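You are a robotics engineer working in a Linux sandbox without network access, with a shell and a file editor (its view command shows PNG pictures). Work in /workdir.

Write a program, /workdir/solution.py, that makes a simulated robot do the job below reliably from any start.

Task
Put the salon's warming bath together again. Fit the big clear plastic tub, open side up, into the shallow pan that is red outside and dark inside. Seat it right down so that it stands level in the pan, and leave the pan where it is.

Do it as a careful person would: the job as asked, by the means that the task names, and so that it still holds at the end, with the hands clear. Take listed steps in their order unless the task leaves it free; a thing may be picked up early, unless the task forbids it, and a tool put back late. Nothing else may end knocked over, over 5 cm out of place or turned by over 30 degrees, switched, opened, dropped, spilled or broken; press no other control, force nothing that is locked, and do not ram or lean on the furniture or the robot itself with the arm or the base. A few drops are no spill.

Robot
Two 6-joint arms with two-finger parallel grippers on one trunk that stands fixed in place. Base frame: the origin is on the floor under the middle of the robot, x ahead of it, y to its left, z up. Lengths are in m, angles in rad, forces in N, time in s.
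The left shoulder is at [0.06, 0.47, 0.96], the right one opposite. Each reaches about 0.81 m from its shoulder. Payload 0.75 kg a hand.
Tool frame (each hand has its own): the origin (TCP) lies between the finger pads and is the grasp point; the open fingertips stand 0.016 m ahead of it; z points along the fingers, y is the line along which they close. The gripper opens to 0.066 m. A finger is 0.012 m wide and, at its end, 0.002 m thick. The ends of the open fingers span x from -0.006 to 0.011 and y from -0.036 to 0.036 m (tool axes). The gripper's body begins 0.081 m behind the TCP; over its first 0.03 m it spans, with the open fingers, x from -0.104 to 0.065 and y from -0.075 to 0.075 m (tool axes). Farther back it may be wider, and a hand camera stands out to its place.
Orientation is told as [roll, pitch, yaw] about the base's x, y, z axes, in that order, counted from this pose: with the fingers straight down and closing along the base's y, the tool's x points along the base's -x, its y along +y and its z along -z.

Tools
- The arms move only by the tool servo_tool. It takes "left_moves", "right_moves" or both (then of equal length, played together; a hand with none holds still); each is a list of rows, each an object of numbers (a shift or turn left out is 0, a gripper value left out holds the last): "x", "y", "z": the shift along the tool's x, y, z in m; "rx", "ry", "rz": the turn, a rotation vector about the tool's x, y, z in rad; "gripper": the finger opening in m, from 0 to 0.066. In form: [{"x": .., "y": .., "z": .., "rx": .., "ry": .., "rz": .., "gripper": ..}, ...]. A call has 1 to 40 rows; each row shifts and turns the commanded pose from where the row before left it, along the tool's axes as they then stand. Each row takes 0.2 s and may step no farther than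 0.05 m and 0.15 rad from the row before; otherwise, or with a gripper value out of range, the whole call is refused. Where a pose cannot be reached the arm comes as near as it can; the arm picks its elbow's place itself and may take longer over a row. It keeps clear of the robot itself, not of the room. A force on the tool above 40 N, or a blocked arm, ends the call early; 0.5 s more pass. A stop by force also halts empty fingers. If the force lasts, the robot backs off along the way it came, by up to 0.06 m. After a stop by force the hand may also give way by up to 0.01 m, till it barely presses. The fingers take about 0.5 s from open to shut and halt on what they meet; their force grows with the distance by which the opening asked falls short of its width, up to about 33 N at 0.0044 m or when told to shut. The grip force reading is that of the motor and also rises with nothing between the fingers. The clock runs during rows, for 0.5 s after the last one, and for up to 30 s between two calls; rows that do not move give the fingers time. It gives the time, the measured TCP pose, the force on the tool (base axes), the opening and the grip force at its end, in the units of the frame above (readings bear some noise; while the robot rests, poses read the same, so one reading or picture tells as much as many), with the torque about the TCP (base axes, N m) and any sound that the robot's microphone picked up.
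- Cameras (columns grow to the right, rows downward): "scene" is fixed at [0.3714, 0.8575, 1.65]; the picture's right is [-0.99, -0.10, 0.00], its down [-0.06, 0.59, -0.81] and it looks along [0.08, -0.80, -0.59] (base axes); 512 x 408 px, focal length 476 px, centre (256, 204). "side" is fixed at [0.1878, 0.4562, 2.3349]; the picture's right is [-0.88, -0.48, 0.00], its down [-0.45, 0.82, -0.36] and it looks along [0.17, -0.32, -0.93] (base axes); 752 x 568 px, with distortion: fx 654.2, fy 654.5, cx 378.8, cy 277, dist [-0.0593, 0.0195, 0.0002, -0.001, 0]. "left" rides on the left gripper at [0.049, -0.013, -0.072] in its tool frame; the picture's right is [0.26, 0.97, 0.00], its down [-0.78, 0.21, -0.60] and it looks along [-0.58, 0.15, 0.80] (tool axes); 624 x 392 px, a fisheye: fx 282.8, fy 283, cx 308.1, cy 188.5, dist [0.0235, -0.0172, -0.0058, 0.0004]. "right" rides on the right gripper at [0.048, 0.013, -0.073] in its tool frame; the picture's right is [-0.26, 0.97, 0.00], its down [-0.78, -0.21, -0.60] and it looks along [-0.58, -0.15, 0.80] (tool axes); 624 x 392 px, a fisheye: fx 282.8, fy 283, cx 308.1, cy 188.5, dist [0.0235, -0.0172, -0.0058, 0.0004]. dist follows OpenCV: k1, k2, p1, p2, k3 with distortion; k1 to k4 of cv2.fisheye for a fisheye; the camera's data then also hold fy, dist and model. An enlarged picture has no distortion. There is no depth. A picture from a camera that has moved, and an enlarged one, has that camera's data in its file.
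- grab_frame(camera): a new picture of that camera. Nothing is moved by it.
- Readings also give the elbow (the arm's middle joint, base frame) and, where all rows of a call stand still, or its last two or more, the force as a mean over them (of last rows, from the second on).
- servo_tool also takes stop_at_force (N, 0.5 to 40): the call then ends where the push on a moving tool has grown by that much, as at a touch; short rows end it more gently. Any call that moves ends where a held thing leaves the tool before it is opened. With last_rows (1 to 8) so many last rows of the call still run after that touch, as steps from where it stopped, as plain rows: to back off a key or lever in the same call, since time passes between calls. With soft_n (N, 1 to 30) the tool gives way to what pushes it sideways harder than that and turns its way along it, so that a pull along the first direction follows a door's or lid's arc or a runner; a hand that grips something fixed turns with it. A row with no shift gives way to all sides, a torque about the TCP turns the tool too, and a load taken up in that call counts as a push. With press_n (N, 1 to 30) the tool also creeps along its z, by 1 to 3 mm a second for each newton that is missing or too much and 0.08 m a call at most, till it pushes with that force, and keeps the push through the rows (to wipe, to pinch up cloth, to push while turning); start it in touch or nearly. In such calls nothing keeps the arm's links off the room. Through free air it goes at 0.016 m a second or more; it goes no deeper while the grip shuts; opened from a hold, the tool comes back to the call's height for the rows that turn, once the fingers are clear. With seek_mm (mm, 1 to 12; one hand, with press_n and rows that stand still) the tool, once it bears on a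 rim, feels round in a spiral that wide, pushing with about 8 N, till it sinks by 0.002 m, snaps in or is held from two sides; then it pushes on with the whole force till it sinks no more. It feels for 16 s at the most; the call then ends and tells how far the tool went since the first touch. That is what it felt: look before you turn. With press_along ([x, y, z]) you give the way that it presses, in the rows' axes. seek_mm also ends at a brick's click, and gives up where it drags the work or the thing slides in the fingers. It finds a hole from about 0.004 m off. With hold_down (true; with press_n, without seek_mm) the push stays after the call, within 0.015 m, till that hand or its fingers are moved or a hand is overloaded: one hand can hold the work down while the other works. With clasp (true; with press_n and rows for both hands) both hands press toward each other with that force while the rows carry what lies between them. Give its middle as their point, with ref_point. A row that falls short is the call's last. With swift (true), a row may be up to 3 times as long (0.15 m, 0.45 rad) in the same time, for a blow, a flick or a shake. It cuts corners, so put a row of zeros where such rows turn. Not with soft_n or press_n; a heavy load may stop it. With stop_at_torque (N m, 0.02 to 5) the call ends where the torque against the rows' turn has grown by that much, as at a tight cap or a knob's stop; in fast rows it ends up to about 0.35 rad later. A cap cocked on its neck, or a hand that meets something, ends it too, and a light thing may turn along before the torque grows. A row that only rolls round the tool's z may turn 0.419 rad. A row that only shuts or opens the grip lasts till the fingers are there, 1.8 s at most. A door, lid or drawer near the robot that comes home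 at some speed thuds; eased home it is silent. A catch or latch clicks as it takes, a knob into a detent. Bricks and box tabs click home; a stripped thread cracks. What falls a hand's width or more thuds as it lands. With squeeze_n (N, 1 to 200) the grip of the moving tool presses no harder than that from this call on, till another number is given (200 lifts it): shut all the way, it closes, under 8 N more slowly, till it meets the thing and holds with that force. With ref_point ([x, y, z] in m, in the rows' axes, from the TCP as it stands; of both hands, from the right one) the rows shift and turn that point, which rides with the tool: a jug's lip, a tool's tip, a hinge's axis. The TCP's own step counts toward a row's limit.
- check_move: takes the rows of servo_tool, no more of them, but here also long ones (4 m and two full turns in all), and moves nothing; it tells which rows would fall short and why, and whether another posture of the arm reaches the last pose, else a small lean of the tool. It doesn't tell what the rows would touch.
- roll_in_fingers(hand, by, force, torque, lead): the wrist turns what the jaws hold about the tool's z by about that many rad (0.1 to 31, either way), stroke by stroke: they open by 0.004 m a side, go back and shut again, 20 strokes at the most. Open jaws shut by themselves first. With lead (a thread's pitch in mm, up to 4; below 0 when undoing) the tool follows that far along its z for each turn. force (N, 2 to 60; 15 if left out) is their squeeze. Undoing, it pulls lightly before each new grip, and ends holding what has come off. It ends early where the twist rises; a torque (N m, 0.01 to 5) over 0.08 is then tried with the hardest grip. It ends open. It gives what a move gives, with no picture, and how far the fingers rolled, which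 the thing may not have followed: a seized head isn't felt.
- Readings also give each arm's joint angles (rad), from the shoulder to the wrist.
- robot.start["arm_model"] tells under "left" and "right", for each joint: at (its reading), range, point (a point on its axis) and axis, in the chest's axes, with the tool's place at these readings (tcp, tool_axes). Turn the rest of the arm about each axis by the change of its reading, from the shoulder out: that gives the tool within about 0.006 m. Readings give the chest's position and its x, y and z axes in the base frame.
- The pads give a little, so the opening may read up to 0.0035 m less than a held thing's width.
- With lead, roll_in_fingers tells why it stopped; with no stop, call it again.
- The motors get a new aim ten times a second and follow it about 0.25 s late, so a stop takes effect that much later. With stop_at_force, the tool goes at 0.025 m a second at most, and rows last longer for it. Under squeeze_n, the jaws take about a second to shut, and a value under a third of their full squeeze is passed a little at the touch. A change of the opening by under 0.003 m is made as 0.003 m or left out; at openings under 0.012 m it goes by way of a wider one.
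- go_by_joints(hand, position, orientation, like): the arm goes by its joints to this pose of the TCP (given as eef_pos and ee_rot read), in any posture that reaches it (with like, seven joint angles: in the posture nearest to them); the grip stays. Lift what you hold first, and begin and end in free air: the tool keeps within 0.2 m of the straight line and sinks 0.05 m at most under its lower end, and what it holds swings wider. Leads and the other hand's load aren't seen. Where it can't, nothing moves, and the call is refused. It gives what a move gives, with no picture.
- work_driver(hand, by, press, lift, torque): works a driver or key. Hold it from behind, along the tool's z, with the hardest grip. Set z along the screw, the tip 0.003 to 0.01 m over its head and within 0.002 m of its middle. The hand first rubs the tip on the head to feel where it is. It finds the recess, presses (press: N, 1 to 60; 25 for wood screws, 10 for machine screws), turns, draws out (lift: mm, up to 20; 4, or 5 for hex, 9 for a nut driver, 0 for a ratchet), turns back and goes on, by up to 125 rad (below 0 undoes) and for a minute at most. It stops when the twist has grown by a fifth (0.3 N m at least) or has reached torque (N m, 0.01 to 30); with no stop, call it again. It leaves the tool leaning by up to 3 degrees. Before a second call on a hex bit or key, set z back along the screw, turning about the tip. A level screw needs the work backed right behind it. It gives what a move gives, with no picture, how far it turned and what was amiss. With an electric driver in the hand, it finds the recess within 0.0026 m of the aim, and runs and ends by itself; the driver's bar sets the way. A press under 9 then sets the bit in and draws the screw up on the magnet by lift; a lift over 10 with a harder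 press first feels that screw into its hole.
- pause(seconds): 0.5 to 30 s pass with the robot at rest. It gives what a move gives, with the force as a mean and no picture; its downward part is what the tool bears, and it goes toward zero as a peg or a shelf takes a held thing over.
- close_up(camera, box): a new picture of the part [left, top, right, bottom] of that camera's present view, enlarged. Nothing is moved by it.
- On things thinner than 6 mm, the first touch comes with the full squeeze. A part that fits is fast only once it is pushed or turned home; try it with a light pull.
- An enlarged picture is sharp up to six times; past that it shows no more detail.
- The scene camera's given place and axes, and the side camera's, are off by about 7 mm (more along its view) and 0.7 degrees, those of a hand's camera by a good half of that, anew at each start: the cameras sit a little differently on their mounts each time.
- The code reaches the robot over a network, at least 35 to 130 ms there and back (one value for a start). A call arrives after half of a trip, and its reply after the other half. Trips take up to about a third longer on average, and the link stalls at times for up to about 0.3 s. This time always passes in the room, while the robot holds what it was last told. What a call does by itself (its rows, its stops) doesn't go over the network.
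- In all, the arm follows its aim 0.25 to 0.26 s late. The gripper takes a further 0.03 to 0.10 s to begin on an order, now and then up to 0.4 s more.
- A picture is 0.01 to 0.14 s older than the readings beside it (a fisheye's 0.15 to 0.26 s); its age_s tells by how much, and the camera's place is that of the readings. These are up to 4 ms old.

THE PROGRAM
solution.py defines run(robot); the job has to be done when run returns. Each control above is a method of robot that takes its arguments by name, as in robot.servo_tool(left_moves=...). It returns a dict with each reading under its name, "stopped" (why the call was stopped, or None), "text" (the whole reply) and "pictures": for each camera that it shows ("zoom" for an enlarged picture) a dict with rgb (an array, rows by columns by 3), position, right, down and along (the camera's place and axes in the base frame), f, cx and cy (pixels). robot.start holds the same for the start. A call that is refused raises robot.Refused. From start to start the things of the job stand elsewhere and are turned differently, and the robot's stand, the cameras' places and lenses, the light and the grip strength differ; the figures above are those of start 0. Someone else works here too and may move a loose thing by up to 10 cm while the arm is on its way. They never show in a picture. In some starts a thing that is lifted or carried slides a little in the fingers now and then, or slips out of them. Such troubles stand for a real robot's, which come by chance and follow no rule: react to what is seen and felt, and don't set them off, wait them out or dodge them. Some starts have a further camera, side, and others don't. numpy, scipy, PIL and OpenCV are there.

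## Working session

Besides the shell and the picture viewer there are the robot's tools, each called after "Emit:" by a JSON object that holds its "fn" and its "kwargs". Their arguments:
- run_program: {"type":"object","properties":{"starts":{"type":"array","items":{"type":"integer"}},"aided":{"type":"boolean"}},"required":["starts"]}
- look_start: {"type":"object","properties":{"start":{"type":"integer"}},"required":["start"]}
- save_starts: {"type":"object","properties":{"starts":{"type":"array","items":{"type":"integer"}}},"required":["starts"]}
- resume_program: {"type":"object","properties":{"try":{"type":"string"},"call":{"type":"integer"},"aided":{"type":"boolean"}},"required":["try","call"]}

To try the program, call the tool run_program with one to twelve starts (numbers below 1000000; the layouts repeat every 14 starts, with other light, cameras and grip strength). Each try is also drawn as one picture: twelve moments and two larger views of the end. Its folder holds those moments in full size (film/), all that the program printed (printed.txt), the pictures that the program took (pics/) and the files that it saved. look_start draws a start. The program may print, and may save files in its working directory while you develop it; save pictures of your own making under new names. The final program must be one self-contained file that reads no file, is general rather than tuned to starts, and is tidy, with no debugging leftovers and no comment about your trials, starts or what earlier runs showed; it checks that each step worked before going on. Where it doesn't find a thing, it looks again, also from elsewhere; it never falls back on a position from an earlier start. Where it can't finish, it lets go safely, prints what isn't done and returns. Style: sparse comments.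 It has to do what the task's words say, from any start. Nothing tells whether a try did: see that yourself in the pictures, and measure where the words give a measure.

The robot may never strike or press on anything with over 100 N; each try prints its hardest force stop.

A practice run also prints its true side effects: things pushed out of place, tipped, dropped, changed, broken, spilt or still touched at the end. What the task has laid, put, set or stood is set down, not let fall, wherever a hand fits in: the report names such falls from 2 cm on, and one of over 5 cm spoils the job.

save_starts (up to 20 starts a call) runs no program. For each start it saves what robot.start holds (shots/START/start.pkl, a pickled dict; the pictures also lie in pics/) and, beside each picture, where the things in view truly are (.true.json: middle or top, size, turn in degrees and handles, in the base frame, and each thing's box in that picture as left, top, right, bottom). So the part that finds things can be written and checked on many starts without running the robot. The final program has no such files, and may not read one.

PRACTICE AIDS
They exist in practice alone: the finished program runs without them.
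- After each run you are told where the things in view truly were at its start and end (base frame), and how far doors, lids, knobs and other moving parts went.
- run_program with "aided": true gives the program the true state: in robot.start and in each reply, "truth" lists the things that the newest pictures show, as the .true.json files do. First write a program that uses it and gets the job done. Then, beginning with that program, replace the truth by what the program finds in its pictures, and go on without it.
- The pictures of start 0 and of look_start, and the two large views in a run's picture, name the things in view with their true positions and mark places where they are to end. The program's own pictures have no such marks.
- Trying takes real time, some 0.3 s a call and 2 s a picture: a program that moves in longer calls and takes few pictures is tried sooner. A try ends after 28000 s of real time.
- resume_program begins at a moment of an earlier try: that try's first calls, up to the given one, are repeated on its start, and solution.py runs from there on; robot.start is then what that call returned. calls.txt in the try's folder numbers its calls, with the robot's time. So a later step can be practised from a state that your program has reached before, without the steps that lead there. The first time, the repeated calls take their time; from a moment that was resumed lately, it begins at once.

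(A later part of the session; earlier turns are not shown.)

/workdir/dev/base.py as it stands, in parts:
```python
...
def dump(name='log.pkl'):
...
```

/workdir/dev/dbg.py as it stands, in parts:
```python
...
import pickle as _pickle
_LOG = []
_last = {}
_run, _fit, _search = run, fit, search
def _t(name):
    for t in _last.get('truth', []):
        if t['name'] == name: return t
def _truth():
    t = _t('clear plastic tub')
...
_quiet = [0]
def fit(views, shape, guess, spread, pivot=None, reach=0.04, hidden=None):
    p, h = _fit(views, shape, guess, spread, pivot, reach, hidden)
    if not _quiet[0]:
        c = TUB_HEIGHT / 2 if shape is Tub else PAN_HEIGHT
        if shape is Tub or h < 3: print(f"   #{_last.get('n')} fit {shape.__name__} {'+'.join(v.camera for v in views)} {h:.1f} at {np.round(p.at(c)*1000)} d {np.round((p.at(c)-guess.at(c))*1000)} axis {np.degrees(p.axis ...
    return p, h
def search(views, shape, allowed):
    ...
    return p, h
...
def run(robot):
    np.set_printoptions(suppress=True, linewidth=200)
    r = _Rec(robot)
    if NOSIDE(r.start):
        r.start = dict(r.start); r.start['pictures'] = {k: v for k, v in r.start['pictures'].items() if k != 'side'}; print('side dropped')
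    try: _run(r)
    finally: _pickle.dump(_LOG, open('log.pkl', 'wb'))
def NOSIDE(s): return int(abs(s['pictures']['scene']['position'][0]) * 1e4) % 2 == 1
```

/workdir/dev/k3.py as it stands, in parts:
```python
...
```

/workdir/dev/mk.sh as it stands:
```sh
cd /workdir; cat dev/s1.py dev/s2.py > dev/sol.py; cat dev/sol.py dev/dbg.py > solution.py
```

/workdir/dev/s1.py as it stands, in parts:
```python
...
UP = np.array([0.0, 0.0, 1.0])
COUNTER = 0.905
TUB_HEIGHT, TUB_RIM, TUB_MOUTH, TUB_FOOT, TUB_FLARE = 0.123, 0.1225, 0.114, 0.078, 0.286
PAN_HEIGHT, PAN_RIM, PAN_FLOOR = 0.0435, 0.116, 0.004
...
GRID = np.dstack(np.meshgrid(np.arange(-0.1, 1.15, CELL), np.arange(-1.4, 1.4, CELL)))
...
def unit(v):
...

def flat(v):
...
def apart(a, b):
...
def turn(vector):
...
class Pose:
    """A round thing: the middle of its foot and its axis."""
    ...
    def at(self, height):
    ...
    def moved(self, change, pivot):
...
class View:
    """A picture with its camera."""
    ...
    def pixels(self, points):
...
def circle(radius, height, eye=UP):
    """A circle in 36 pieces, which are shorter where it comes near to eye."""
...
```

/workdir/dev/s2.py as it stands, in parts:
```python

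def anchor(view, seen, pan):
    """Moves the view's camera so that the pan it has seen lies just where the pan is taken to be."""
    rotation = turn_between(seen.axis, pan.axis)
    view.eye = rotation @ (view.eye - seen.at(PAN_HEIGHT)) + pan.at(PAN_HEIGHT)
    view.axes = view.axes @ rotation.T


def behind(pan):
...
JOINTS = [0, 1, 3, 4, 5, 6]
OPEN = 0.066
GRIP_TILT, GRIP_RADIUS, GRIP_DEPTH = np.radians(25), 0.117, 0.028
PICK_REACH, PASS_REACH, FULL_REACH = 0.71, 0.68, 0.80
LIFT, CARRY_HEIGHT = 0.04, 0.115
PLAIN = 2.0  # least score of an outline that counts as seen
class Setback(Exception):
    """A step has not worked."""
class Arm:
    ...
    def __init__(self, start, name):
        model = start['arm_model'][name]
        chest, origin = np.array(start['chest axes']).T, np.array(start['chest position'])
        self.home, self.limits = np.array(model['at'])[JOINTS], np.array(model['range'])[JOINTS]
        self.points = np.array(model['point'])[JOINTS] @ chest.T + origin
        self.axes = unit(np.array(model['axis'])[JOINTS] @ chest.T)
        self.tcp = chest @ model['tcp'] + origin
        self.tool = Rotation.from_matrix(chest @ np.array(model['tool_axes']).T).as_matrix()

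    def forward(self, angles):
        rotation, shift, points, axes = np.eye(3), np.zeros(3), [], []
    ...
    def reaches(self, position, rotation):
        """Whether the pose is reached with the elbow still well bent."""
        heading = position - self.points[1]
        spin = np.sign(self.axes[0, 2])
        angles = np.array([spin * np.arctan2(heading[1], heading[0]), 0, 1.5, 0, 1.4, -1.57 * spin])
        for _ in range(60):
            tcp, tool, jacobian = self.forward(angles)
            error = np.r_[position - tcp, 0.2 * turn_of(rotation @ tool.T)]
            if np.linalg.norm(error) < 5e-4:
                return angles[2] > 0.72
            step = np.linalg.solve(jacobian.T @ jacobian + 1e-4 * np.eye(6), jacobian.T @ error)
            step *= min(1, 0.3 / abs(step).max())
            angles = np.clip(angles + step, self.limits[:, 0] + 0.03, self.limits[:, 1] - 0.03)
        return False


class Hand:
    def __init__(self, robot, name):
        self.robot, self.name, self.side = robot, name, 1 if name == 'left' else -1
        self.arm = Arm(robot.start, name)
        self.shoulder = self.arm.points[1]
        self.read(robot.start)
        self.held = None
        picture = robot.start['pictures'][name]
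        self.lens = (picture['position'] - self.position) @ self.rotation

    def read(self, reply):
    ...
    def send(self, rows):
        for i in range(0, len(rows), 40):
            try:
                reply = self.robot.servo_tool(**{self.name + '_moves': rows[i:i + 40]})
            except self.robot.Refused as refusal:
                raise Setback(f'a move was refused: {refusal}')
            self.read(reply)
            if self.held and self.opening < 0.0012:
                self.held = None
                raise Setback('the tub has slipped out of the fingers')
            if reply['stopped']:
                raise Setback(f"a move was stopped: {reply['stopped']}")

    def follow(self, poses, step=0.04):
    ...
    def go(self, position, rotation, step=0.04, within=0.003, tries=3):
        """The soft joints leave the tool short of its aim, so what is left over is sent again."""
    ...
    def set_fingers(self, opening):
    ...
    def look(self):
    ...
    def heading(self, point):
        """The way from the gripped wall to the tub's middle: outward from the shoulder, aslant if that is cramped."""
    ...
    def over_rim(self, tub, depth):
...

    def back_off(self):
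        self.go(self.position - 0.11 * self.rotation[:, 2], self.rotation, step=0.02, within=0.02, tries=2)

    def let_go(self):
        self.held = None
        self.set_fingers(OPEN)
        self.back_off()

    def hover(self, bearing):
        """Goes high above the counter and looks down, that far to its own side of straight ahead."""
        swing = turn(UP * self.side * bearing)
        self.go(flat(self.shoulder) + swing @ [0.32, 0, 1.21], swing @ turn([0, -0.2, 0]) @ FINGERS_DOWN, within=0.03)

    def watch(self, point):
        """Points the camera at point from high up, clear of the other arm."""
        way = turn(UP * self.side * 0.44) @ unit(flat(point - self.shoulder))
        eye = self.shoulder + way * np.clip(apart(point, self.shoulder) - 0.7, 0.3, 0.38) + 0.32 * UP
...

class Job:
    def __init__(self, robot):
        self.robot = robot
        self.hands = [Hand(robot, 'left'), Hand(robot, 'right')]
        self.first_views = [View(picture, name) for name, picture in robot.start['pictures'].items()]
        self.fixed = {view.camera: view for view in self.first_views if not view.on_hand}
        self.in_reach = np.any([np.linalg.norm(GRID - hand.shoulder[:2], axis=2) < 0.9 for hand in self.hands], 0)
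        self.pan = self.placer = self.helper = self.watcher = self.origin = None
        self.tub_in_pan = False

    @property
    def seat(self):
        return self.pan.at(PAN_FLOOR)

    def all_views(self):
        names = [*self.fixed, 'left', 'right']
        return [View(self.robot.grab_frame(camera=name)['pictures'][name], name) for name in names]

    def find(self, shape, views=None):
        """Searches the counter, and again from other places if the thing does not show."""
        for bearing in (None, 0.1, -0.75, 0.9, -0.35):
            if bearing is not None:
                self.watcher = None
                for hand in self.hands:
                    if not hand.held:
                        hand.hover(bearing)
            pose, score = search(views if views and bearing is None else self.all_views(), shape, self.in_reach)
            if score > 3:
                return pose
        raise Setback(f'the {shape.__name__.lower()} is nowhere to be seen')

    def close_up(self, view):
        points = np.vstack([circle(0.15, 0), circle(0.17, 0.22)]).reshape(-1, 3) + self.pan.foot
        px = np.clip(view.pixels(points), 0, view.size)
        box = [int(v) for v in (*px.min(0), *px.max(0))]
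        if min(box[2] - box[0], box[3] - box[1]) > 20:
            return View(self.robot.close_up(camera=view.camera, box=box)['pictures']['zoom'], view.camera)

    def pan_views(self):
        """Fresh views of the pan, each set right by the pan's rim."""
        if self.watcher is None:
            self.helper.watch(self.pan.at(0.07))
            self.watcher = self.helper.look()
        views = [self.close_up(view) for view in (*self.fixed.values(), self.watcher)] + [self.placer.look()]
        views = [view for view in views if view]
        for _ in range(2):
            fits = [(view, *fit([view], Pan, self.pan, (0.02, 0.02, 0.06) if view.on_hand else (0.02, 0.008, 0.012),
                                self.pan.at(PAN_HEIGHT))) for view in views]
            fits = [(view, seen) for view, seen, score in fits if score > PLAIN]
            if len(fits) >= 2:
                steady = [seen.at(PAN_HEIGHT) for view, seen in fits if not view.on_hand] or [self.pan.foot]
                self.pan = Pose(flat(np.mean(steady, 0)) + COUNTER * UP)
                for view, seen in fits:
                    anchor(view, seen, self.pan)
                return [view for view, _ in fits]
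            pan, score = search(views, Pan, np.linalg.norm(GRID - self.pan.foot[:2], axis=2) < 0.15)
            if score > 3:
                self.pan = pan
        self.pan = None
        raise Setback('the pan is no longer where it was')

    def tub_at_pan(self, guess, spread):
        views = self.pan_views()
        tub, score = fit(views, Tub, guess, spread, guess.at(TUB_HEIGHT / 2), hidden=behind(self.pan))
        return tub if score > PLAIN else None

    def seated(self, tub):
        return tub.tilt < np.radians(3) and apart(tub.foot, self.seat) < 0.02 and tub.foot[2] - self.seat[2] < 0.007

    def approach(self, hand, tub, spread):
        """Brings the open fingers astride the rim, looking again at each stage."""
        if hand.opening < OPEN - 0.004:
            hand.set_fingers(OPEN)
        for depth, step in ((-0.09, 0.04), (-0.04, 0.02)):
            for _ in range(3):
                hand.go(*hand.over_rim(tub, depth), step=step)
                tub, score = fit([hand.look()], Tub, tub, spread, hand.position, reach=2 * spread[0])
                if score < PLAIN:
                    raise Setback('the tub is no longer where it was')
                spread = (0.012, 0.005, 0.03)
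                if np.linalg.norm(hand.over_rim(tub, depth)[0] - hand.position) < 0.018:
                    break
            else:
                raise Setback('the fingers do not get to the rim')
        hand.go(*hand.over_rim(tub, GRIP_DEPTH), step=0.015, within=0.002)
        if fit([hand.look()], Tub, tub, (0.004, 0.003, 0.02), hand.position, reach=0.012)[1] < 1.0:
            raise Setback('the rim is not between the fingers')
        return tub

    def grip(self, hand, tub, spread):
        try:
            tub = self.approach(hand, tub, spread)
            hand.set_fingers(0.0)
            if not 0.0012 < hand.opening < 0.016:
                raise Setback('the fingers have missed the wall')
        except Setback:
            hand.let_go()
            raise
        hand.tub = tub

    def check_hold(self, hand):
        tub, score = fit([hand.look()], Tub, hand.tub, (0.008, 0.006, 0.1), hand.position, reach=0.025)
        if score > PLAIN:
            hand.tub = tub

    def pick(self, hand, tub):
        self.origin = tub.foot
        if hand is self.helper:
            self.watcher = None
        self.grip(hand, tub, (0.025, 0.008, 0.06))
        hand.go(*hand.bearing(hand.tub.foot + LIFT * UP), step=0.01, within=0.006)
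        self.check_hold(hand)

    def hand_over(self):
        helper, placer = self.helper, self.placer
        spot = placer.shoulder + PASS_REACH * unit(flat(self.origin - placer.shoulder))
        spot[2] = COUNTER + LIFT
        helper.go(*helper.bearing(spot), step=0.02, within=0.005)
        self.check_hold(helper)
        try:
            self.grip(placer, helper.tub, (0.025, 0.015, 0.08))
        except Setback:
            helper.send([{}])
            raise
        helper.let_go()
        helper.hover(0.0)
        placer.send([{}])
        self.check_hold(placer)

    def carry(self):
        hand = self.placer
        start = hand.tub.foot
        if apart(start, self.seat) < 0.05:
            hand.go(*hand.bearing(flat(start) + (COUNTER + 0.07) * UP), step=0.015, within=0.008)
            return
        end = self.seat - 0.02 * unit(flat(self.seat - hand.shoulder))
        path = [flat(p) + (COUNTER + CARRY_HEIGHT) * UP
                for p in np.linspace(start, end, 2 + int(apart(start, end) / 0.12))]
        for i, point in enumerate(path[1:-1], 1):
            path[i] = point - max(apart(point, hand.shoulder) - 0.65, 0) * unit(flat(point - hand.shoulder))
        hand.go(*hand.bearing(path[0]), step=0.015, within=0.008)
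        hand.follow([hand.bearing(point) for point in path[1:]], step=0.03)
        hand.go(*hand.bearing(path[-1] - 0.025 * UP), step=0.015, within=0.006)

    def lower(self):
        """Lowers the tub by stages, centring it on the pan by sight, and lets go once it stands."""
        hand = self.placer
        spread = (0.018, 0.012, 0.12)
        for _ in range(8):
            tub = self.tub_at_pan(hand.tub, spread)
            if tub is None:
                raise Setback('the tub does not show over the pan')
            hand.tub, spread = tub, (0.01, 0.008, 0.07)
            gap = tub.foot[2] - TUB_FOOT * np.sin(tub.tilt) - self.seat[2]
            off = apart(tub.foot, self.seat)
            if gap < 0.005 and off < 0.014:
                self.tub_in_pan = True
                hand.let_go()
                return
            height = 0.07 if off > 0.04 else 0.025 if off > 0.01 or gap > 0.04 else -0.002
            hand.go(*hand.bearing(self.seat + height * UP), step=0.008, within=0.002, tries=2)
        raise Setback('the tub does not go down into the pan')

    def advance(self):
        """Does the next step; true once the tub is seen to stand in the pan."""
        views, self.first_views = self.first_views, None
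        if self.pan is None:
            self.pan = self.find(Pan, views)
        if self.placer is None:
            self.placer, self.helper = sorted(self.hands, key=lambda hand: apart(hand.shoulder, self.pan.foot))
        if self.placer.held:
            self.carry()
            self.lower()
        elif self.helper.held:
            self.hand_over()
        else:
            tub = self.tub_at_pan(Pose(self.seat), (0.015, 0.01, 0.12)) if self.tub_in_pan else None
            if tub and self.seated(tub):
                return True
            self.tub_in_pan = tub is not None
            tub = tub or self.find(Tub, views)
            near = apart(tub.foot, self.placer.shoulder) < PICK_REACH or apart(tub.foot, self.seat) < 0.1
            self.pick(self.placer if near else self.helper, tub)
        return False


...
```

```bash
cd /workdir; python3 - <<'E'
s=open('dev/s2.py').read()
s=s.replace("""        spin = np.sign(self.axes[0, 2])
        angles = np.array([spin * np.arctan2(heading[1], heading[0]), 0, 1.5, 0, 1.4, -1.57 * spin])
""","""        angles = np.array([np.sign(self.axes[0, 2]) * np.arctan2(heading[1], heading[0]), 0, 1.5, 0, 1.4, -1.57])
""")
s=s.replace("""

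def anchor(view""","""

def best_fit(views, shape, guesses, spread, height, hidden=None):
    \"\"\"Tries the first guess, and the others too unless that one is beyond doubt.\"\"\"
    fits = []
    for guess in guesses:
        fits.append(fit(views, shape, guess, spread, guess.at(height), hidden=hidden))
        if fits[0][1] > 3:
            break
    return max(fits, key=lambda found: found[1])


def around(count):
    return [turn(UP * angle)[0] for angle in np.linspace(0, 2 * np.pi, count, endpoint=False)]


def anchor(view""",1)
s=s.replace("OPEN = 0.066\n","OPEN, EMPTY = 0.066, 0.0012\n").replace("PICK_REACH, PASS_REACH, FULL_REACH = 0.71, 0.68, 0.80","PICK_REACH, PASS_REACH, FULL_REACH = 0.71, 0.68, 0.78").replace("0.04, 0.115","0.04, 0.125")
s=s.replace("""        self.tool = Rotation.from_matrix(chest @ np.array(model['tool_axes']).T).as_matrix()
""","""        self.tool = Rotation.from_matrix(chest @ np.array(model['tool_axes']).T).as_matrix()
        self.least_bend = 0.72
""").replace("return angles[2] > 0.72","return angles[2] > self.least_bend")
s=s.replace("""        self.held = None
        picture = robot.start['pictures'][name]
        self.lens = (picture['position'] - self.position) @ self.rotation
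""","""        self.held = self.other = None
        self.lens = (robot.start['pictures'][name]['position'] - self.position) @ self.rotation
""")
s=s.replace("""            self.read(reply)
            if self.held and self.opening < 0.0012:
                self.held = None
                raise Setback('the tub has slipped out of the fingers')
            if reply['stopped']:
                raise Setback(f"a move was stopped: {reply['stopped']}")
""","""            for hand in (self, self.other):
                hand.read(reply)
            for hand in (self, self.other):
                if hand.held and hand.opening < EMPTY:
                    hand.held = None
                    raise Setback('the tub has slipped out of the fingers')
            if reply['stopped']:
                self.arm.least_bend = min(self.arm.least_bend + 0.05, 0.9)
                raise Setback(f"a move was stopped: {reply['stopped']}")
""")
a=s.index("    def back_off(self):"); b=s.index("    def hover(self")
s=s[:a]+'''    def back_off(self):
        self.go(self.position - 0.11 * self.rotation[:, 2], self.rotation, step=0.02, within=0.02, tries=2)

    def let_go(self):
        self.held = None
        self.set_fingers(OPEN)
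        self.back_off()

    def withdraw(self):
        if EMPTY < self.opening < OPEN - 0.004:
            self.set_fingers(OPEN)
        if self.position[2] < COUNTER + 0.19:
            self.back_off()
        self.hover(0.0)

'''+s[b:]
a=s.index("class Job:")
s=s[:a]+'''class Job:
    """The hand nearer to the pan places the tub; the other fetches it if need be, and then watches."""

    def __init__(self, robot):
        self.robot = robot
        self.hands = left, right = Hand(robot, 'left'), Hand(robot, 'right')
        left.other, right.other = right, left
        self.first_views = [View(picture, name) for name, picture in robot.start['pictures'].items()]
        self.fixed_views = [view for view in self.first_views if not view.on_hand]
        self.in_reach = np.any([np.linalg.norm(GRID - hand.shoulder[:2], axis=2) < 0.9 for hand in self.hands], 0)
        self.pan = self.placer = self.helper = self.watch_view = self.origin = None
        self.pan_lost, self.at_pan, self.misses = True, False, 0

    @property
    def seat(self):
        return self.pan.at(PAN_FLOOR)

    def fresh_views(self):
        names = [view.camera for view in self.fixed_views] + ['left', 'right']
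        return [View(self.robot.grab_frame(camera=name)['pictures'][name], name) for name in names]

    def find(self, shape, views):
        """Searches the counter, and again from other places if the thing does not show."""
        pose, score = search(views or self.fresh_views(), shape, self.in_reach)
        for bearing in (-0.35, 0.1, -0.75, 0.6):
            if score > 3:
                break
            self.watch_view = None
            for hand in self.hands:
                if not hand.held:
                    hand.hover(bearing)
            pose, score = search(self.fresh_views(), shape, self.in_reach)
        if score <= 3:
            raise Setback(f'the {shape.__name__.lower()} is nowhere to be seen')
        return pose

    def close_up(self, view):
        points = np.vstack([circle(0.18, -0.02), circle(0.18, 0.23)]).reshape(-1, 3) + self.pan.foot
        px = np.clip(view.pixels(points), 0, view.size)
        box = [int(value) for value in (*px.min(0), *px.max(0))]
        if min(box[2] - box[0], box[3] - box[1]) < 20:
            return None
        zoom = View(self.robot.close_up(camera=view.camera, box=box)['pictures']['zoom'], view.camera)
        zoom.eye, zoom.axes = view.eye, view.axes
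        return zoom

    def see_pan(self, view):
        """The pan as this view shows it: a hand's camera may point amiss, and the pan may have been moved."""
        if view.on_hand:
            step = 0.07 * np.linalg.norm(self.pan.foot - view.eye)
            shifts, spread = [step * way @ view.axes for way in around(6)], (0.02, 0.02, 0.06)
        else:
            shifts, spread = [step * way for way in around(6) for step in (0.05, 0.09)], (0.02, 0.008, 0.012)
        guesses = [Pose(self.pan.foot + shift) for shift in (0, *shifts)]
        return best_fit([view], Pan, guesses, spread, PAN_HEIGHT)

    def pan_views(self):
        """Fresh views of the pan, each set right by the pan's rim."""
        if self.watch_view is None:
            self.helper.watch(self.pan.at(0.07))
            self.watch_view = self.helper.look()
        views = [self.close_up(view) for view in (*self.fixed_views, self.watch_view)] + [self.placer.look()]
        fits = [(view, *self.see_pan(view)) for view in views if view]
        fits = [(view, seen) for view, seen, score in fits if score > PLAIN]
        if not fits:
            self.pan_lost = True
            raise Setback('the pan is no longer where it was')
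        steady = [seen.at(PAN_HEIGHT) for view, seen in fits if not view.on_hand]
        if steady:
            self.pan = Pose(flat(np.mean(steady, 0)) + COUNTER * UP)
        for view, seen in fits:
            anchor(view, seen, self.pan)
            if view.camera == self.helper.name:
                self.watch_view.eye, self.watch_view.axes = view.eye, view.axes
        return [view for view, _ in fits]

    def tub_in_pan(self):
        """The tub as it stands in the pan or leans on its rim, if it does."""
        views = self.pan_views()
        leaning = [Pose(self.seat + 0.045 * way + 0.02 * UP, UP - 0.25 * way) for way in around(6)]
        tub, score = best_fit(views, Tub, [Pose(self.seat), *leaning], (0.015, 0.01, 0.1), TUB_HEIGHT / 2,
                              behind(self.pan))
        return tub if score > PLAIN else None

    def tub_over_pan(self):
        views, tub = self.pan_views(), self.placer.tub
        shifted = [Pose(tub.foot + 0.04 * way, tub.axis) for way in around(6)]
        tub, score = best_fit(views, Tub, [tub, *shifted], (0.015, 0.012, 0.1), TUB_HEIGHT / 2, behind(self.pan))
        if score < PLAIN:
            raise Setback('the tub does not show over the pan')
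        return tub

    def seated(self, tub):
        return tub.tilt < np.radians(3) and apart(tub.foot, self.seat) < 0.02 and tub.foot[2] - self.seat[2] < 0.007

    def sight_rim(self, hand, tub, spread, least=PLAIN):
        tub, score = fit([hand.look()], Tub, tub, spread, hand.position, max(2 * spread[0], 0.012))
        if score < least - 0.25 * min(self.misses, 3):
            self.misses += 1
            raise Setback('the tub is no longer where it was')
        return tub

    def grip(self, hand, tub, spread):
        """Brings the open fingers astride the rim, looking again at each stage, and shuts them."""
        if hand.opening < OPEN - 0.004:
            hand.set_fingers(OPEN)
        for depth, step in ((-0.09, 0.04), (-0.04, 0.02)):
            for _ in range(3):
                hand.go(*hand.over_rim(tub, depth), step=step)
                tub, spread = self.sight_rim(hand, tub, spread), (0.012, 0.005, 0.03)
                if np.linalg.norm(hand.over_rim(tub, depth)[0] - hand.position) < 0.018:
                    break
            else:
                raise Setback('the fingers do not get to the rim')
        hand.go(*hand.over_rim(tub, GRIP_DEPTH), step=0.015, within=0.002)
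        self.sight_rim(hand, tub, (0.004, 0.003, 0.02), least=1.7)
        hand.set_fingers(0.0)
        if not EMPTY < hand.opening < 0.016:
            raise Setback('the fingers have missed the wall')
        hand.tub, self.misses = tub, 0

    def check_hold(self, hand):
        """Takes note of how the tub now hangs in the fingers."""
        tub, score = fit([hand.look()], Tub, hand.tub, (0.008, 0.006, 0.1), hand.position, 0.025)
        if score > 1.4:
            hand.tub = tub

    def pick(self, tub):
        near = self.at_pan or apart(tub.foot, self.placer.shoulder) < PICK_REACH
        hand = self.placer if near else self.helper
        if apart(tub.foot, hand.shoulder) > FULL_REACH and not self.at_pan:
            raise Setback('the tub is out of reach')
        if self.origin is None or apart(tub.foot, self.origin) > 0.03:
            self.misses = 0
        self.origin = tub.foot
        if hand is self.helper:
            self.watch_view = None
        self.grip(hand, tub, (0.025, 0.008, 0.06))
        hand.go(*hand.bearing(hand.tub.foot + LIFT * UP), step=0.01, within=0.006)
        self.check_hold(hand)

    def hand_over(self):
        helper, placer = self.helper, self.placer
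        spot = flat(placer.shoulder) + PASS_REACH * unit(flat(self.origin - placer.shoulder))
        helper.go(*helper.bearing(spot + (COUNTER + LIFT) * UP), step=0.02, within=0.005)
        self.check_hold(helper)
        self.grip(placer, helper.tub, (0.025, 0.015, 0.08))
        helper.let_go()
        helper.hover(0.0)
        self.check_hold(placer)

    def carry(self):
        """Lifts the tub clear of the pan's handle and brings it over the pan, a little short of the middle."""
        hand, start = self.placer, self.placer.tub.foot
        end = self.seat - 0.02 * unit(flat(self.seat - hand.shoulder))
        if apart(start, self.seat) < 0.06:
            hand.go(*hand.bearing(flat(start) + (COUNTER + 0.07) * UP), step=0.015, within=0.008)
            return
        path = np.linspace(start, end, 2 + int(apart(start, end) / 0.12))
        path[:, 2] = COUNTER + CARRY_HEIGHT
        for point in path[1:-1]:
            point -= max(apart(point, hand.shoulder) - 0.65, 0) * unit(flat(point - hand.shoulder))
        hand.go(*hand.bearing(path[0]), step=0.015, within=0.008)
        self.at_pan = True
        hand.follow([hand.bearing(point) for point in path[1:]], step=0.03)
        hand.go(*hand.bearing(path[-1] - 0.025 * UP), step=0.015, within=0.006)

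    def lower(self):
        """Lowers the tub by stages, centring it on the pan by sight, and lets go once it stands."""
        hand = self.placer
        for _ in range(8):
            hand.tub = tub = self.tub_over_pan()
            gap = tub.foot[2] - TUB_FOOT * np.sin(tub.tilt) - self.seat[2]
            off = apart(tub.foot, self.seat)
            if gap < 0.005 and off < 0.014:
                hand.let_go()
                return
            height = 0.07 if off > 0.04 else 0.025 if off > 0.01 or gap > 0.04 else -0.002
            hand.go(*hand.bearing(self.seat + height * UP), step=0.008, within=0.002, tries=2)
        raise Setback('the tub does not go down into the pan')

    def advance(self):
        """Does the next step; true once the tub is seen to stand in the pan."""
        views, self.first_views = self.first_views, None
        if self.pan_lost:
            self.pan, self.pan_lost = self.find(Pan, views), False
        if self.placer is None:
            self.placer, self.helper = sorted(self.hands, key=lambda hand: apart(hand.shoulder, self.pan.foot))
        if self.placer.held:
            self.carry()
            self.lower()
        elif self.helper.held:
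            self.hand_over()
        else:
            tub = self.tub_in_pan() if self.at_pan else None
            if tub and self.seated(tub):
                return True
            tub = tub or self.find(Tub, views)
            self.at_pan = apart(tub.foot, self.seat) < 0.1
            self.pick(tub)
        return False

    def clear_hands(self):
        self.watch_view = None
        for hand in self.hands:
            if not hand.held:
                hand.withdraw()

    def put_down(self):
        """Sets a tub that is still held down in the pan, or else where it was picked up."""
        if self.placer and self.placer.held:
            self.carry()
        for hand in self.hands:
            if hand.held:
                place = self.seat if hand is self.placer else self.origin
                hand.go(*hand.bearing(place + LIFT * UP), step=0.015)
                hand.go(*hand.bearing(place), step=0.008, tries=2)
                hand.let_go()


def run(robot):
    job = Job(robot)
    trouble, shaken, done = 'the tub does not stand level in the pan', False, False
    for _ in range(16):
        try:
            if shaken:
                job.clear_hands()
            shaken, done = False, job.advance()
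            if done:
                break
        except Setback as setback:
            trouble, shaken = str(setback), True
            print('Setback:', trouble)
    try:
        job.put_down()
        job.clear_hands()
    except Setback as setback:
        print('The hands may not be clear:', setback)
    print('The tub stands level in the pan.' if done else f'Not done, the tub is not seen seated in the pan: {trouble}')
'''
open('dev/s2.py','w').write(s)
d=open('dev/dbg.py').read()
d=d.replace("_LOG = []\n","_LOG = []\n_TR = []\n_print = print\ndef print(*a):\n    t = ' '.join(map(str, a)); _TR.append(t)\n    if not t.startswith((' ', '#')) or 'STOPPED' in t: _print(t[:200])\n")
d=d.replace("    finally: _pickle.dump(_LOG, open('log.pkl', 'wb'))","    finally: _pickle.dump(_LOG, open('log.pkl', 'wb')); open('trace.txt', 'w').write('\\n'.join(_TR) + '\\n')")
d=d.replace("def fit(views, shape, guess, spread, pivot=None, reach=0.04, hidden=None):","""_best = best_fit
def best_fit(views, shape, guesses, spread, height, hidden=None):
    _quiet[0] = 1; p, h = _best(views, shape, guesses, spread, height, hidden); _quiet[0] = 0
    c = height; guess = guesses[0]
    print(f"   #{_last.get('n')} best {shape.__name__} {'+'.join(v.camera for v in views)} {h:.1f} at {np.round(p.at(c)*1000)} d {np.round((p.at(c)-guess.at(c))*1000)} axis {np.degrees(p.axis[:2]).round(1)}", _truth() if shape is Tub else '')
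    return p, h
def fit(views, shape, guess, spread, pivot=None, reach=0.04, hidden=None):""")
open('dev/dbg.py','w').write(d)
E
sh dev/mk.sh; python3 -c "import solution"; python3 dev/k3.py | head -1
```

```text
[ 0.532 -0.576  2.206  0.005  1.084 -1.573] (array([ 0.897, -0.45 ,  2.13 , -0.036,  1.031, -1.534]), np.float64(1.5983138869682415e-05)) True [1.041 0.271 0.831 0.    2.052 1.04 ]
```

Emit:
{"fn": "run_program", "kwargs": {"starts": [98,106,108,112,113,114,115,116,117,118,119,120], "aided": true}}

```text
start 98: the program ran to its end; ended at 92 s after 62 calls; force stops 0; side effects: none; picture: runs/009_start98/film.png
truly, at the start (base frame, m): clear plastic tub middle [0.381, 0.288, 0.966], turned -1.0 degrees; red pan top [0.725, -0.21, 0.909], turned -92.0 degrees
truly, at the end (base frame, m): clear plastic tub middle [0.726, -0.211, 0.97], turned -64.0 degrees; red pan top [0.725, -0.21, 0.909], turned -92.0 degrees; black tint brush middle [0.569, 0.525, 0.908], turned -86.0 degrees; blonde wig middle [0.673, 0.249, 1.031], turned -105.0 degrees; pink tint bowl middle [0.694, 0.477, 0.936], turned 110.0 degrees
truly, parts that move: top perm drawer slides from 0 (shut) to 352 (open) mm: 0 at the start, 0 to 0 on the way, 0 at the end; foil drawer slides from 0 (shut) to 352 (open) mm: 0 at the start, 0 to 0 on the way, 0 at the end; sea kelp wash flip cap turns from 0 (shut) to 130 (open) degrees: -0 at the start, -0 to -0 on the way, -0 at the end; white cabinet drawer slides from 0 (shut) to 240 (open) mm: 0 at the start, 0 to 0 on the way, 0 at the end
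The tub stands level in the pan.

start 106: the program ran to its end; ended at 113 s after 76 calls; force stops 0; side effects: none; picture: runs/009_start106/film.png
truly, at the start (base frame, m): clear plastic tub middle [0.39, 0.297, 0.966], turned 160.0 degrees; red pan top [0.725, -0.16, 0.909], turned -92.0 degrees
truly, at the end (base frame, m): clear plastic tub middle [0.725, -0.161, 0.97], turned 109.0 degrees; red pan top [0.725, -0.16, 0.909], turned -92.0 degrees; black tint brush middle [0.569, 0.575, 0.908], turned -86.0 degrees; blonde wig middle [0.673, 0.299, 1.031], turned -105.0 degrees; pink tint bowl middle [0.694, 0.527, 0.936], turned 110.0 degrees
truly, parts that move: top perm drawer slides from 0 (shut) to 352 (open) mm: 0 at the start, 0 to 0 on the way, 0 at the end; second perm drawer slides from 0 (shut) to 352 (open) mm: 0 at the start, 0 to 0 on the way, 0 at the end; sea kelp wash flip cap turns from 0 (shut) to 130 (open) degrees: -0 at the start, -0 to -0 on the way, -0 at the end; white cabinet drawer slides from 0 (shut) to 240 (open) mm: 0 at the start, 0 to 0 on the way, 0 at the end
Setback: the tub is no longer where it was
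The tub stands level in the pan.

start 108: the program ran to its end; ended at 90 s after 65 calls; force stops 0; side effects: none; picture: runs/009_start108/film.png
truly, at the start (base frame, m): clear plastic tub middle [0.381, 0.288, 0.966], turned -66.0 degrees; red pan top [0.725, -0.16, 0.909], turned -92.0 degrees
truly, at the end (base frame, m): clear plastic tub middle [0.726, -0.161, 0.97], turned -129.0 degrees; red pan top [0.725, -0.16, 0.909], turned -92.0 degrees; black tint brush middle [0.569, 0.575, 0.908], turned -86.0 degrees; blonde wig middle [0.673, 0.299, 1.031], turned -105.0 degrees; pink tint bowl middle [0.694, 0.527, 0.936], turned 110.0 degrees
truly, parts that move: top perm drawer slides from 0 (shut) to 352 (open) mm: 0 at the start, 0 to 0 on the way, 0 at the end; sea kelp wash flip cap turns from 0 (shut) to 130 (open) degrees: -0 at the start, -0 to -0 on the way, -0 at the end; white cabinet drawer slides from 0 (shut) to 240 (open) mm: 0 at the start, 0 to 0 on the way, 0 at the end
The tub stands level in the pan.

start 112: the program ran to its end; ended at 83 s after 55 calls; force stops 0; side effects: none; picture: runs/009_start112/film.png
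truly, at the start (base frame, m): clear plastic tub middle [0.381, 0.288, 0.966], turned -1.0 degrees; red pan top [0.725, -0.21, 0.909], turned -92.0 degrees
truly, at the end (base frame, m): clear plastic tub middle [0.726, -0.209, 0.97], turned -69.0 degrees; red pan top [0.725, -0.21, 0.909], turned -92.0 degrees; black tint brush middle [0.569, 0.525, 0.908], turned -86.0 degrees; blonde wig middle [0.673, 0.249, 1.031], turned -105.0 degrees; pink tint bowl middle [0.694, 0.477, 0.936], turned 110.0 degrees
truly, parts that move: top perm drawer slides from 0 (shut) to 352 (open) mm: 0 at the start, 0 to 0 on the way, 0 at the end; foil drawer slides from 0 (shut) to 352 (open) mm: 0 at the start, 0 to 0 on the way, 0 at the end; sea kelp wash flip cap turns from 0 (shut) to 130 (open) degrees: -0 at the start, -0 to -0 on the way, -0 at the end; white cabinet drawer slides from 0 (shut) to 240 (open) mm: 0 at the start, 0 to 0 on the way, 0 at the end
side dropped
The tub stands level in the pan.

start 113: the program ran to its end; ended at 54 s after 38 calls; force stops 0; side effects: none; picture: runs/009_start113/film.png
truly, at the start (base frame, m): clear plastic tub middle [0.43, -0.171, 0.966], turned 43.0 degrees; red pan top [0.346, -0.68, 0.909], turned 160.0 degrees; scalp brush middle [0.516, -0.544, 0.934], turned -135.0 degrees; blonde wig middle [0.687, -0.335, 1.031], turned -150.0 degrees; red pan middle [0.273, -0.654, 0.944], turned 160.0 degrees
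truly, at the end (base frame, m): clear plastic tub middle [0.352, -0.68, 0.97], turned -34.0 degrees; red pan top [0.347, -0.68, 0.909], turned 160.0 degrees; scalp brush middle [0.516, -0.544, 0.934], turned -135.0 degrees; red pan middle [0.274, -0.654, 0.944], turned 160.0 degrees; blonde wig middle [0.687, -0.335, 1.031], turned -150.0 degrees; sea kelp wash flip cap middle [0.492, -0.857, 1.117], turned to -0.0 degrees (shut 0.0, open 130.0)
truly, parts that move: top perm drawer slides from 0 (shut) to 352 (open) mm: 0 at the start, 0 to 0 on the way, 0 at the end; sea kelp wash flip cap turns from 0 (shut) to 130 (open) degrees: -0 at the start, -0 to -0 on the way, -0 at the end; white cabinet drawer slides from 0 (shut) to 240 (open) mm: 0 at the start, 0 to 0 on the way, 0 at the end
side dropped
The tub stands level in the pan.

start 114: the program ran to its end; ended at 80 s after 59 calls; force stops 0; side effects: none; picture: runs/009_start114/film.png
truly, at the start (base frame, m): clear plastic tub middle [0.381, 0.283, 0.966], turned -115.0 degrees; red pan top [0.689, -0.18, 0.909], turned 172.0 degrees
truly, at the end (base frame, m): clear plastic tub middle [0.69, -0.177, 0.97], turned -179.0 degrees; red pan top [0.689, -0.18, 0.909], turned 172.0 degrees; black tint brush middle [0.569, 0.575, 0.908], turned -86.0 degrees; blonde wig middle [0.673, 0.299, 1.031], turned -105.0 degrees; pink tint bowl middle [0.694, 0.527, 0.936], turned 110.0 degrees
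truly, parts that move: top perm drawer slides from 0 (shut) to 352 (open) mm: 0 at the start, 0 to 0 on the way, 0 at the end; sea kelp wash flip cap turns from 0 (shut) to 130 (open) degrees: -0 at the start, -0 to -0 on the way, -0 at the end; white cabinet drawer slides from 0 (shut) to 240 (open) mm: 0 at the start, 0 to 0 on the way, 0 at the end
side dropped
The tub stands level in the pan.

start 115: the program ran to its end; ended at 83 s after 56 calls; force stops 0; side effects: none; picture: runs/009_start115/film.png
truly, at the start (base frame, m): clear plastic tub middle [0.424, 0.296, 0.966], turned 2.0 degrees; red pan top [0.744, -0.213, 0.909], turned 171.0 degrees; blonde wig middle [0.723, 0.299, 1.031], turned -105.0 degrees
truly, at the end (base frame, m): clear plastic tub middle [0.747, -0.216, 0.97], turned -64.0 degrees; red pan top [0.744, -0.213, 0.909], turned 171.0 degrees; black tint brush middle [0.619, 0.575, 0.908], turned -86.0 degrees; blonde wig middle [0.723, 0.299, 1.031], turned -105.0 degrees
truly, parts that move: top perm drawer slides from 0 (shut) to 352 (open) mm: 0 at the start, 0 to 0 on the way, 0 at the end; sea kelp wash flip cap turns from 0 (shut) to 130 (open) degrees: -0 at the start, -0 to -0 on the way, -0 at the end; white cabinet drawer slides from 0 (shut) to 240 (open) mm: 0 at the start, 0 to 0 on the way, 0 at the end
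side dropped
The tub stands level in the pan.

start 116: the simulator could not run this start; take another

start 117: the program ran to its end; ended at 90 s after 64 calls; force stops 0; side effects: none; picture: runs/009_start117/film.png
truly, at the start (base frame, m): clear plastic tub middle [0.392, 0.251, 0.966], turned 162.0 degrees; red pan top [0.725, -0.21, 0.909], turned -92.0 degrees; blonde wig middle [0.673, 0.249, 1.031], turned -105.0 degrees
truly, at the end (base frame, m): clear plastic tub middle [0.729, -0.203, 0.97], turned 100.0 degrees; red pan top [0.725, -0.21, 0.909], turned -92.0 degrees; black tint brush middle [0.569, 0.525, 0.908], turned -86.0 degrees; blonde wig middle [0.673, 0.249, 1.031], turned -105.0 degrees; pink tint bowl middle [0.694, 0.477, 0.936], turned 110.0 degrees
truly, parts that move: top perm drawer slides from 0 (shut) to 352 (open) mm: 0 at the start, 0 to 0 on the way, 0 at the end; sea kelp wash flip cap turns from 0 (shut) to 130 (open) degrees: -0 at the start, -0 to -0 on the way, -0 at the end; white cabinet drawer slides from 0 (shut) to 240 (open) mm: 0 at the start, 0 to 0 on the way, 0 at the end
The tub stands level in the pan.

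start 118: the program ran to its end; ended at 107 s after 76 calls; force stops 0; side effects: none; picture: runs/009_start118/film.png
truly, at the start (base frame, m): clear plastic tub middle [0.349, 0.2, 0.966], turned 179.0 degrees; red pan top [0.725, -0.16, 0.909], turned -92.0 degrees
truly, at the end (base frame, m): clear plastic tub middle [0.729, -0.164, 0.97], turned 135.0 degrees; red pan top [0.725, -0.16, 0.909], turned -92.0 degrees; black tint brush middle [0.569, 0.575, 0.908], turned -86.0 degrees; blonde wig middle [0.673, 0.299, 1.031], turned -105.0 degrees; pink tint bowl middle [0.694, 0.527, 0.936], turned 110.0 degrees
truly, parts that move: top perm drawer slides from 0 (shut) to 352 (open) mm: 0 at the start, 0 to 0 on the way, 0 at the end; sea kelp wash flip cap turns from 0 (shut) to 130 (open) degrees: -0 at the start, -0 to -0 on the way, -0 at the end; white cabinet drawer slides from 0 (shut) to 240 (open) mm: 0 at the start, 0 to 0 on the way, 0 at the end
side dropped
Setback: the tub is no longer where it was
The tub stands level in the pan.

start 119: the program ran to its end; ended at 88 s after 62 calls; force stops 0; side effects: none; picture: runs/009_start119/film.png
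truly, at the start (base frame, m): clear plastic tub middle [0.37, 0.327, 0.966], turned -101.0 degrees; red pan top [0.725, -0.16, 0.909], turned -92.0 degrees; blonde wig middle [0.673, 0.299, 1.031], turned -105.0 degrees
truly, at the end (base frame, m): clear plastic tub middle [0.727, -0.16, 0.97], turned -169.0 degrees; red pan top [0.725, -0.16, 0.909], turned -92.0 degrees; black tint brush middle [0.569, 0.575, 0.908], turned -86.0 degrees; blonde wig middle [0.673, 0.299, 1.031], turned -105.0 degrees; pink tint bowl middle [0.694, 0.527, 0.936], turned 110.0 degrees
truly, parts that move: top perm drawer slides from 0 (shut) to 352 (open) mm: 0 at the start, 0 to 0 on the way, 0 at the end; sea kelp wash flip cap turns from 0 (shut) to 130 (open) degrees: -0 at the start, -0 to -0 on the way, -0 at the end; white cabinet drawer slides from 0 (shut) to 240 (open) mm: 0 at the start, 0 to 0 on the way, 0 at the end
The tub stands level in the pan.

start 120: the program ran to its end; ended at 104 s after 75 calls; force stops 0; side effects: none; picture: runs/009_start120/film.png
truly, at the start (base frame, m): clear plastic tub middle [0.39, 0.297, 0.966], turned 160.0 degrees; red pan top [0.725, -0.16, 0.909], turned -92.0 degrees
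truly, at the end (base frame, m): clear plastic tub middle [0.727, -0.162, 0.97], turned 116.0 degrees; red pan top [0.725, -0.16, 0.909], turned -92.0 degrees; black tint brush middle [0.569, 0.575, 0.908], turned -86.0 degrees; blonde wig middle [0.673, 0.299, 1.031], turned -105.0 degrees; pink tint bowl middle [0.694, 0.527, 0.936], turned 110.0 degrees
truly, parts that move: top perm drawer slides from 0 (shut) to 352 (open) mm: 0 at the start, 0 to 0 on the way, 0 at the end; second perm drawer slides from 0 (shut) to 352 (open) mm: 0 at the start, 0 to 0 on the way, 0 at the end; sea kelp wash flip cap turns from 0 (shut) to 130 (open) degrees: -0 at the start, -0 to -0 on the way, -0 at the end; white cabinet drawer slides from 0 (shut) to 240 (open) mm: 0 at the start, 0 to 0 on the way, 0 at the end
side dropped
Setback: the tub is no longer where it was
The tub stands level in the pan.
```

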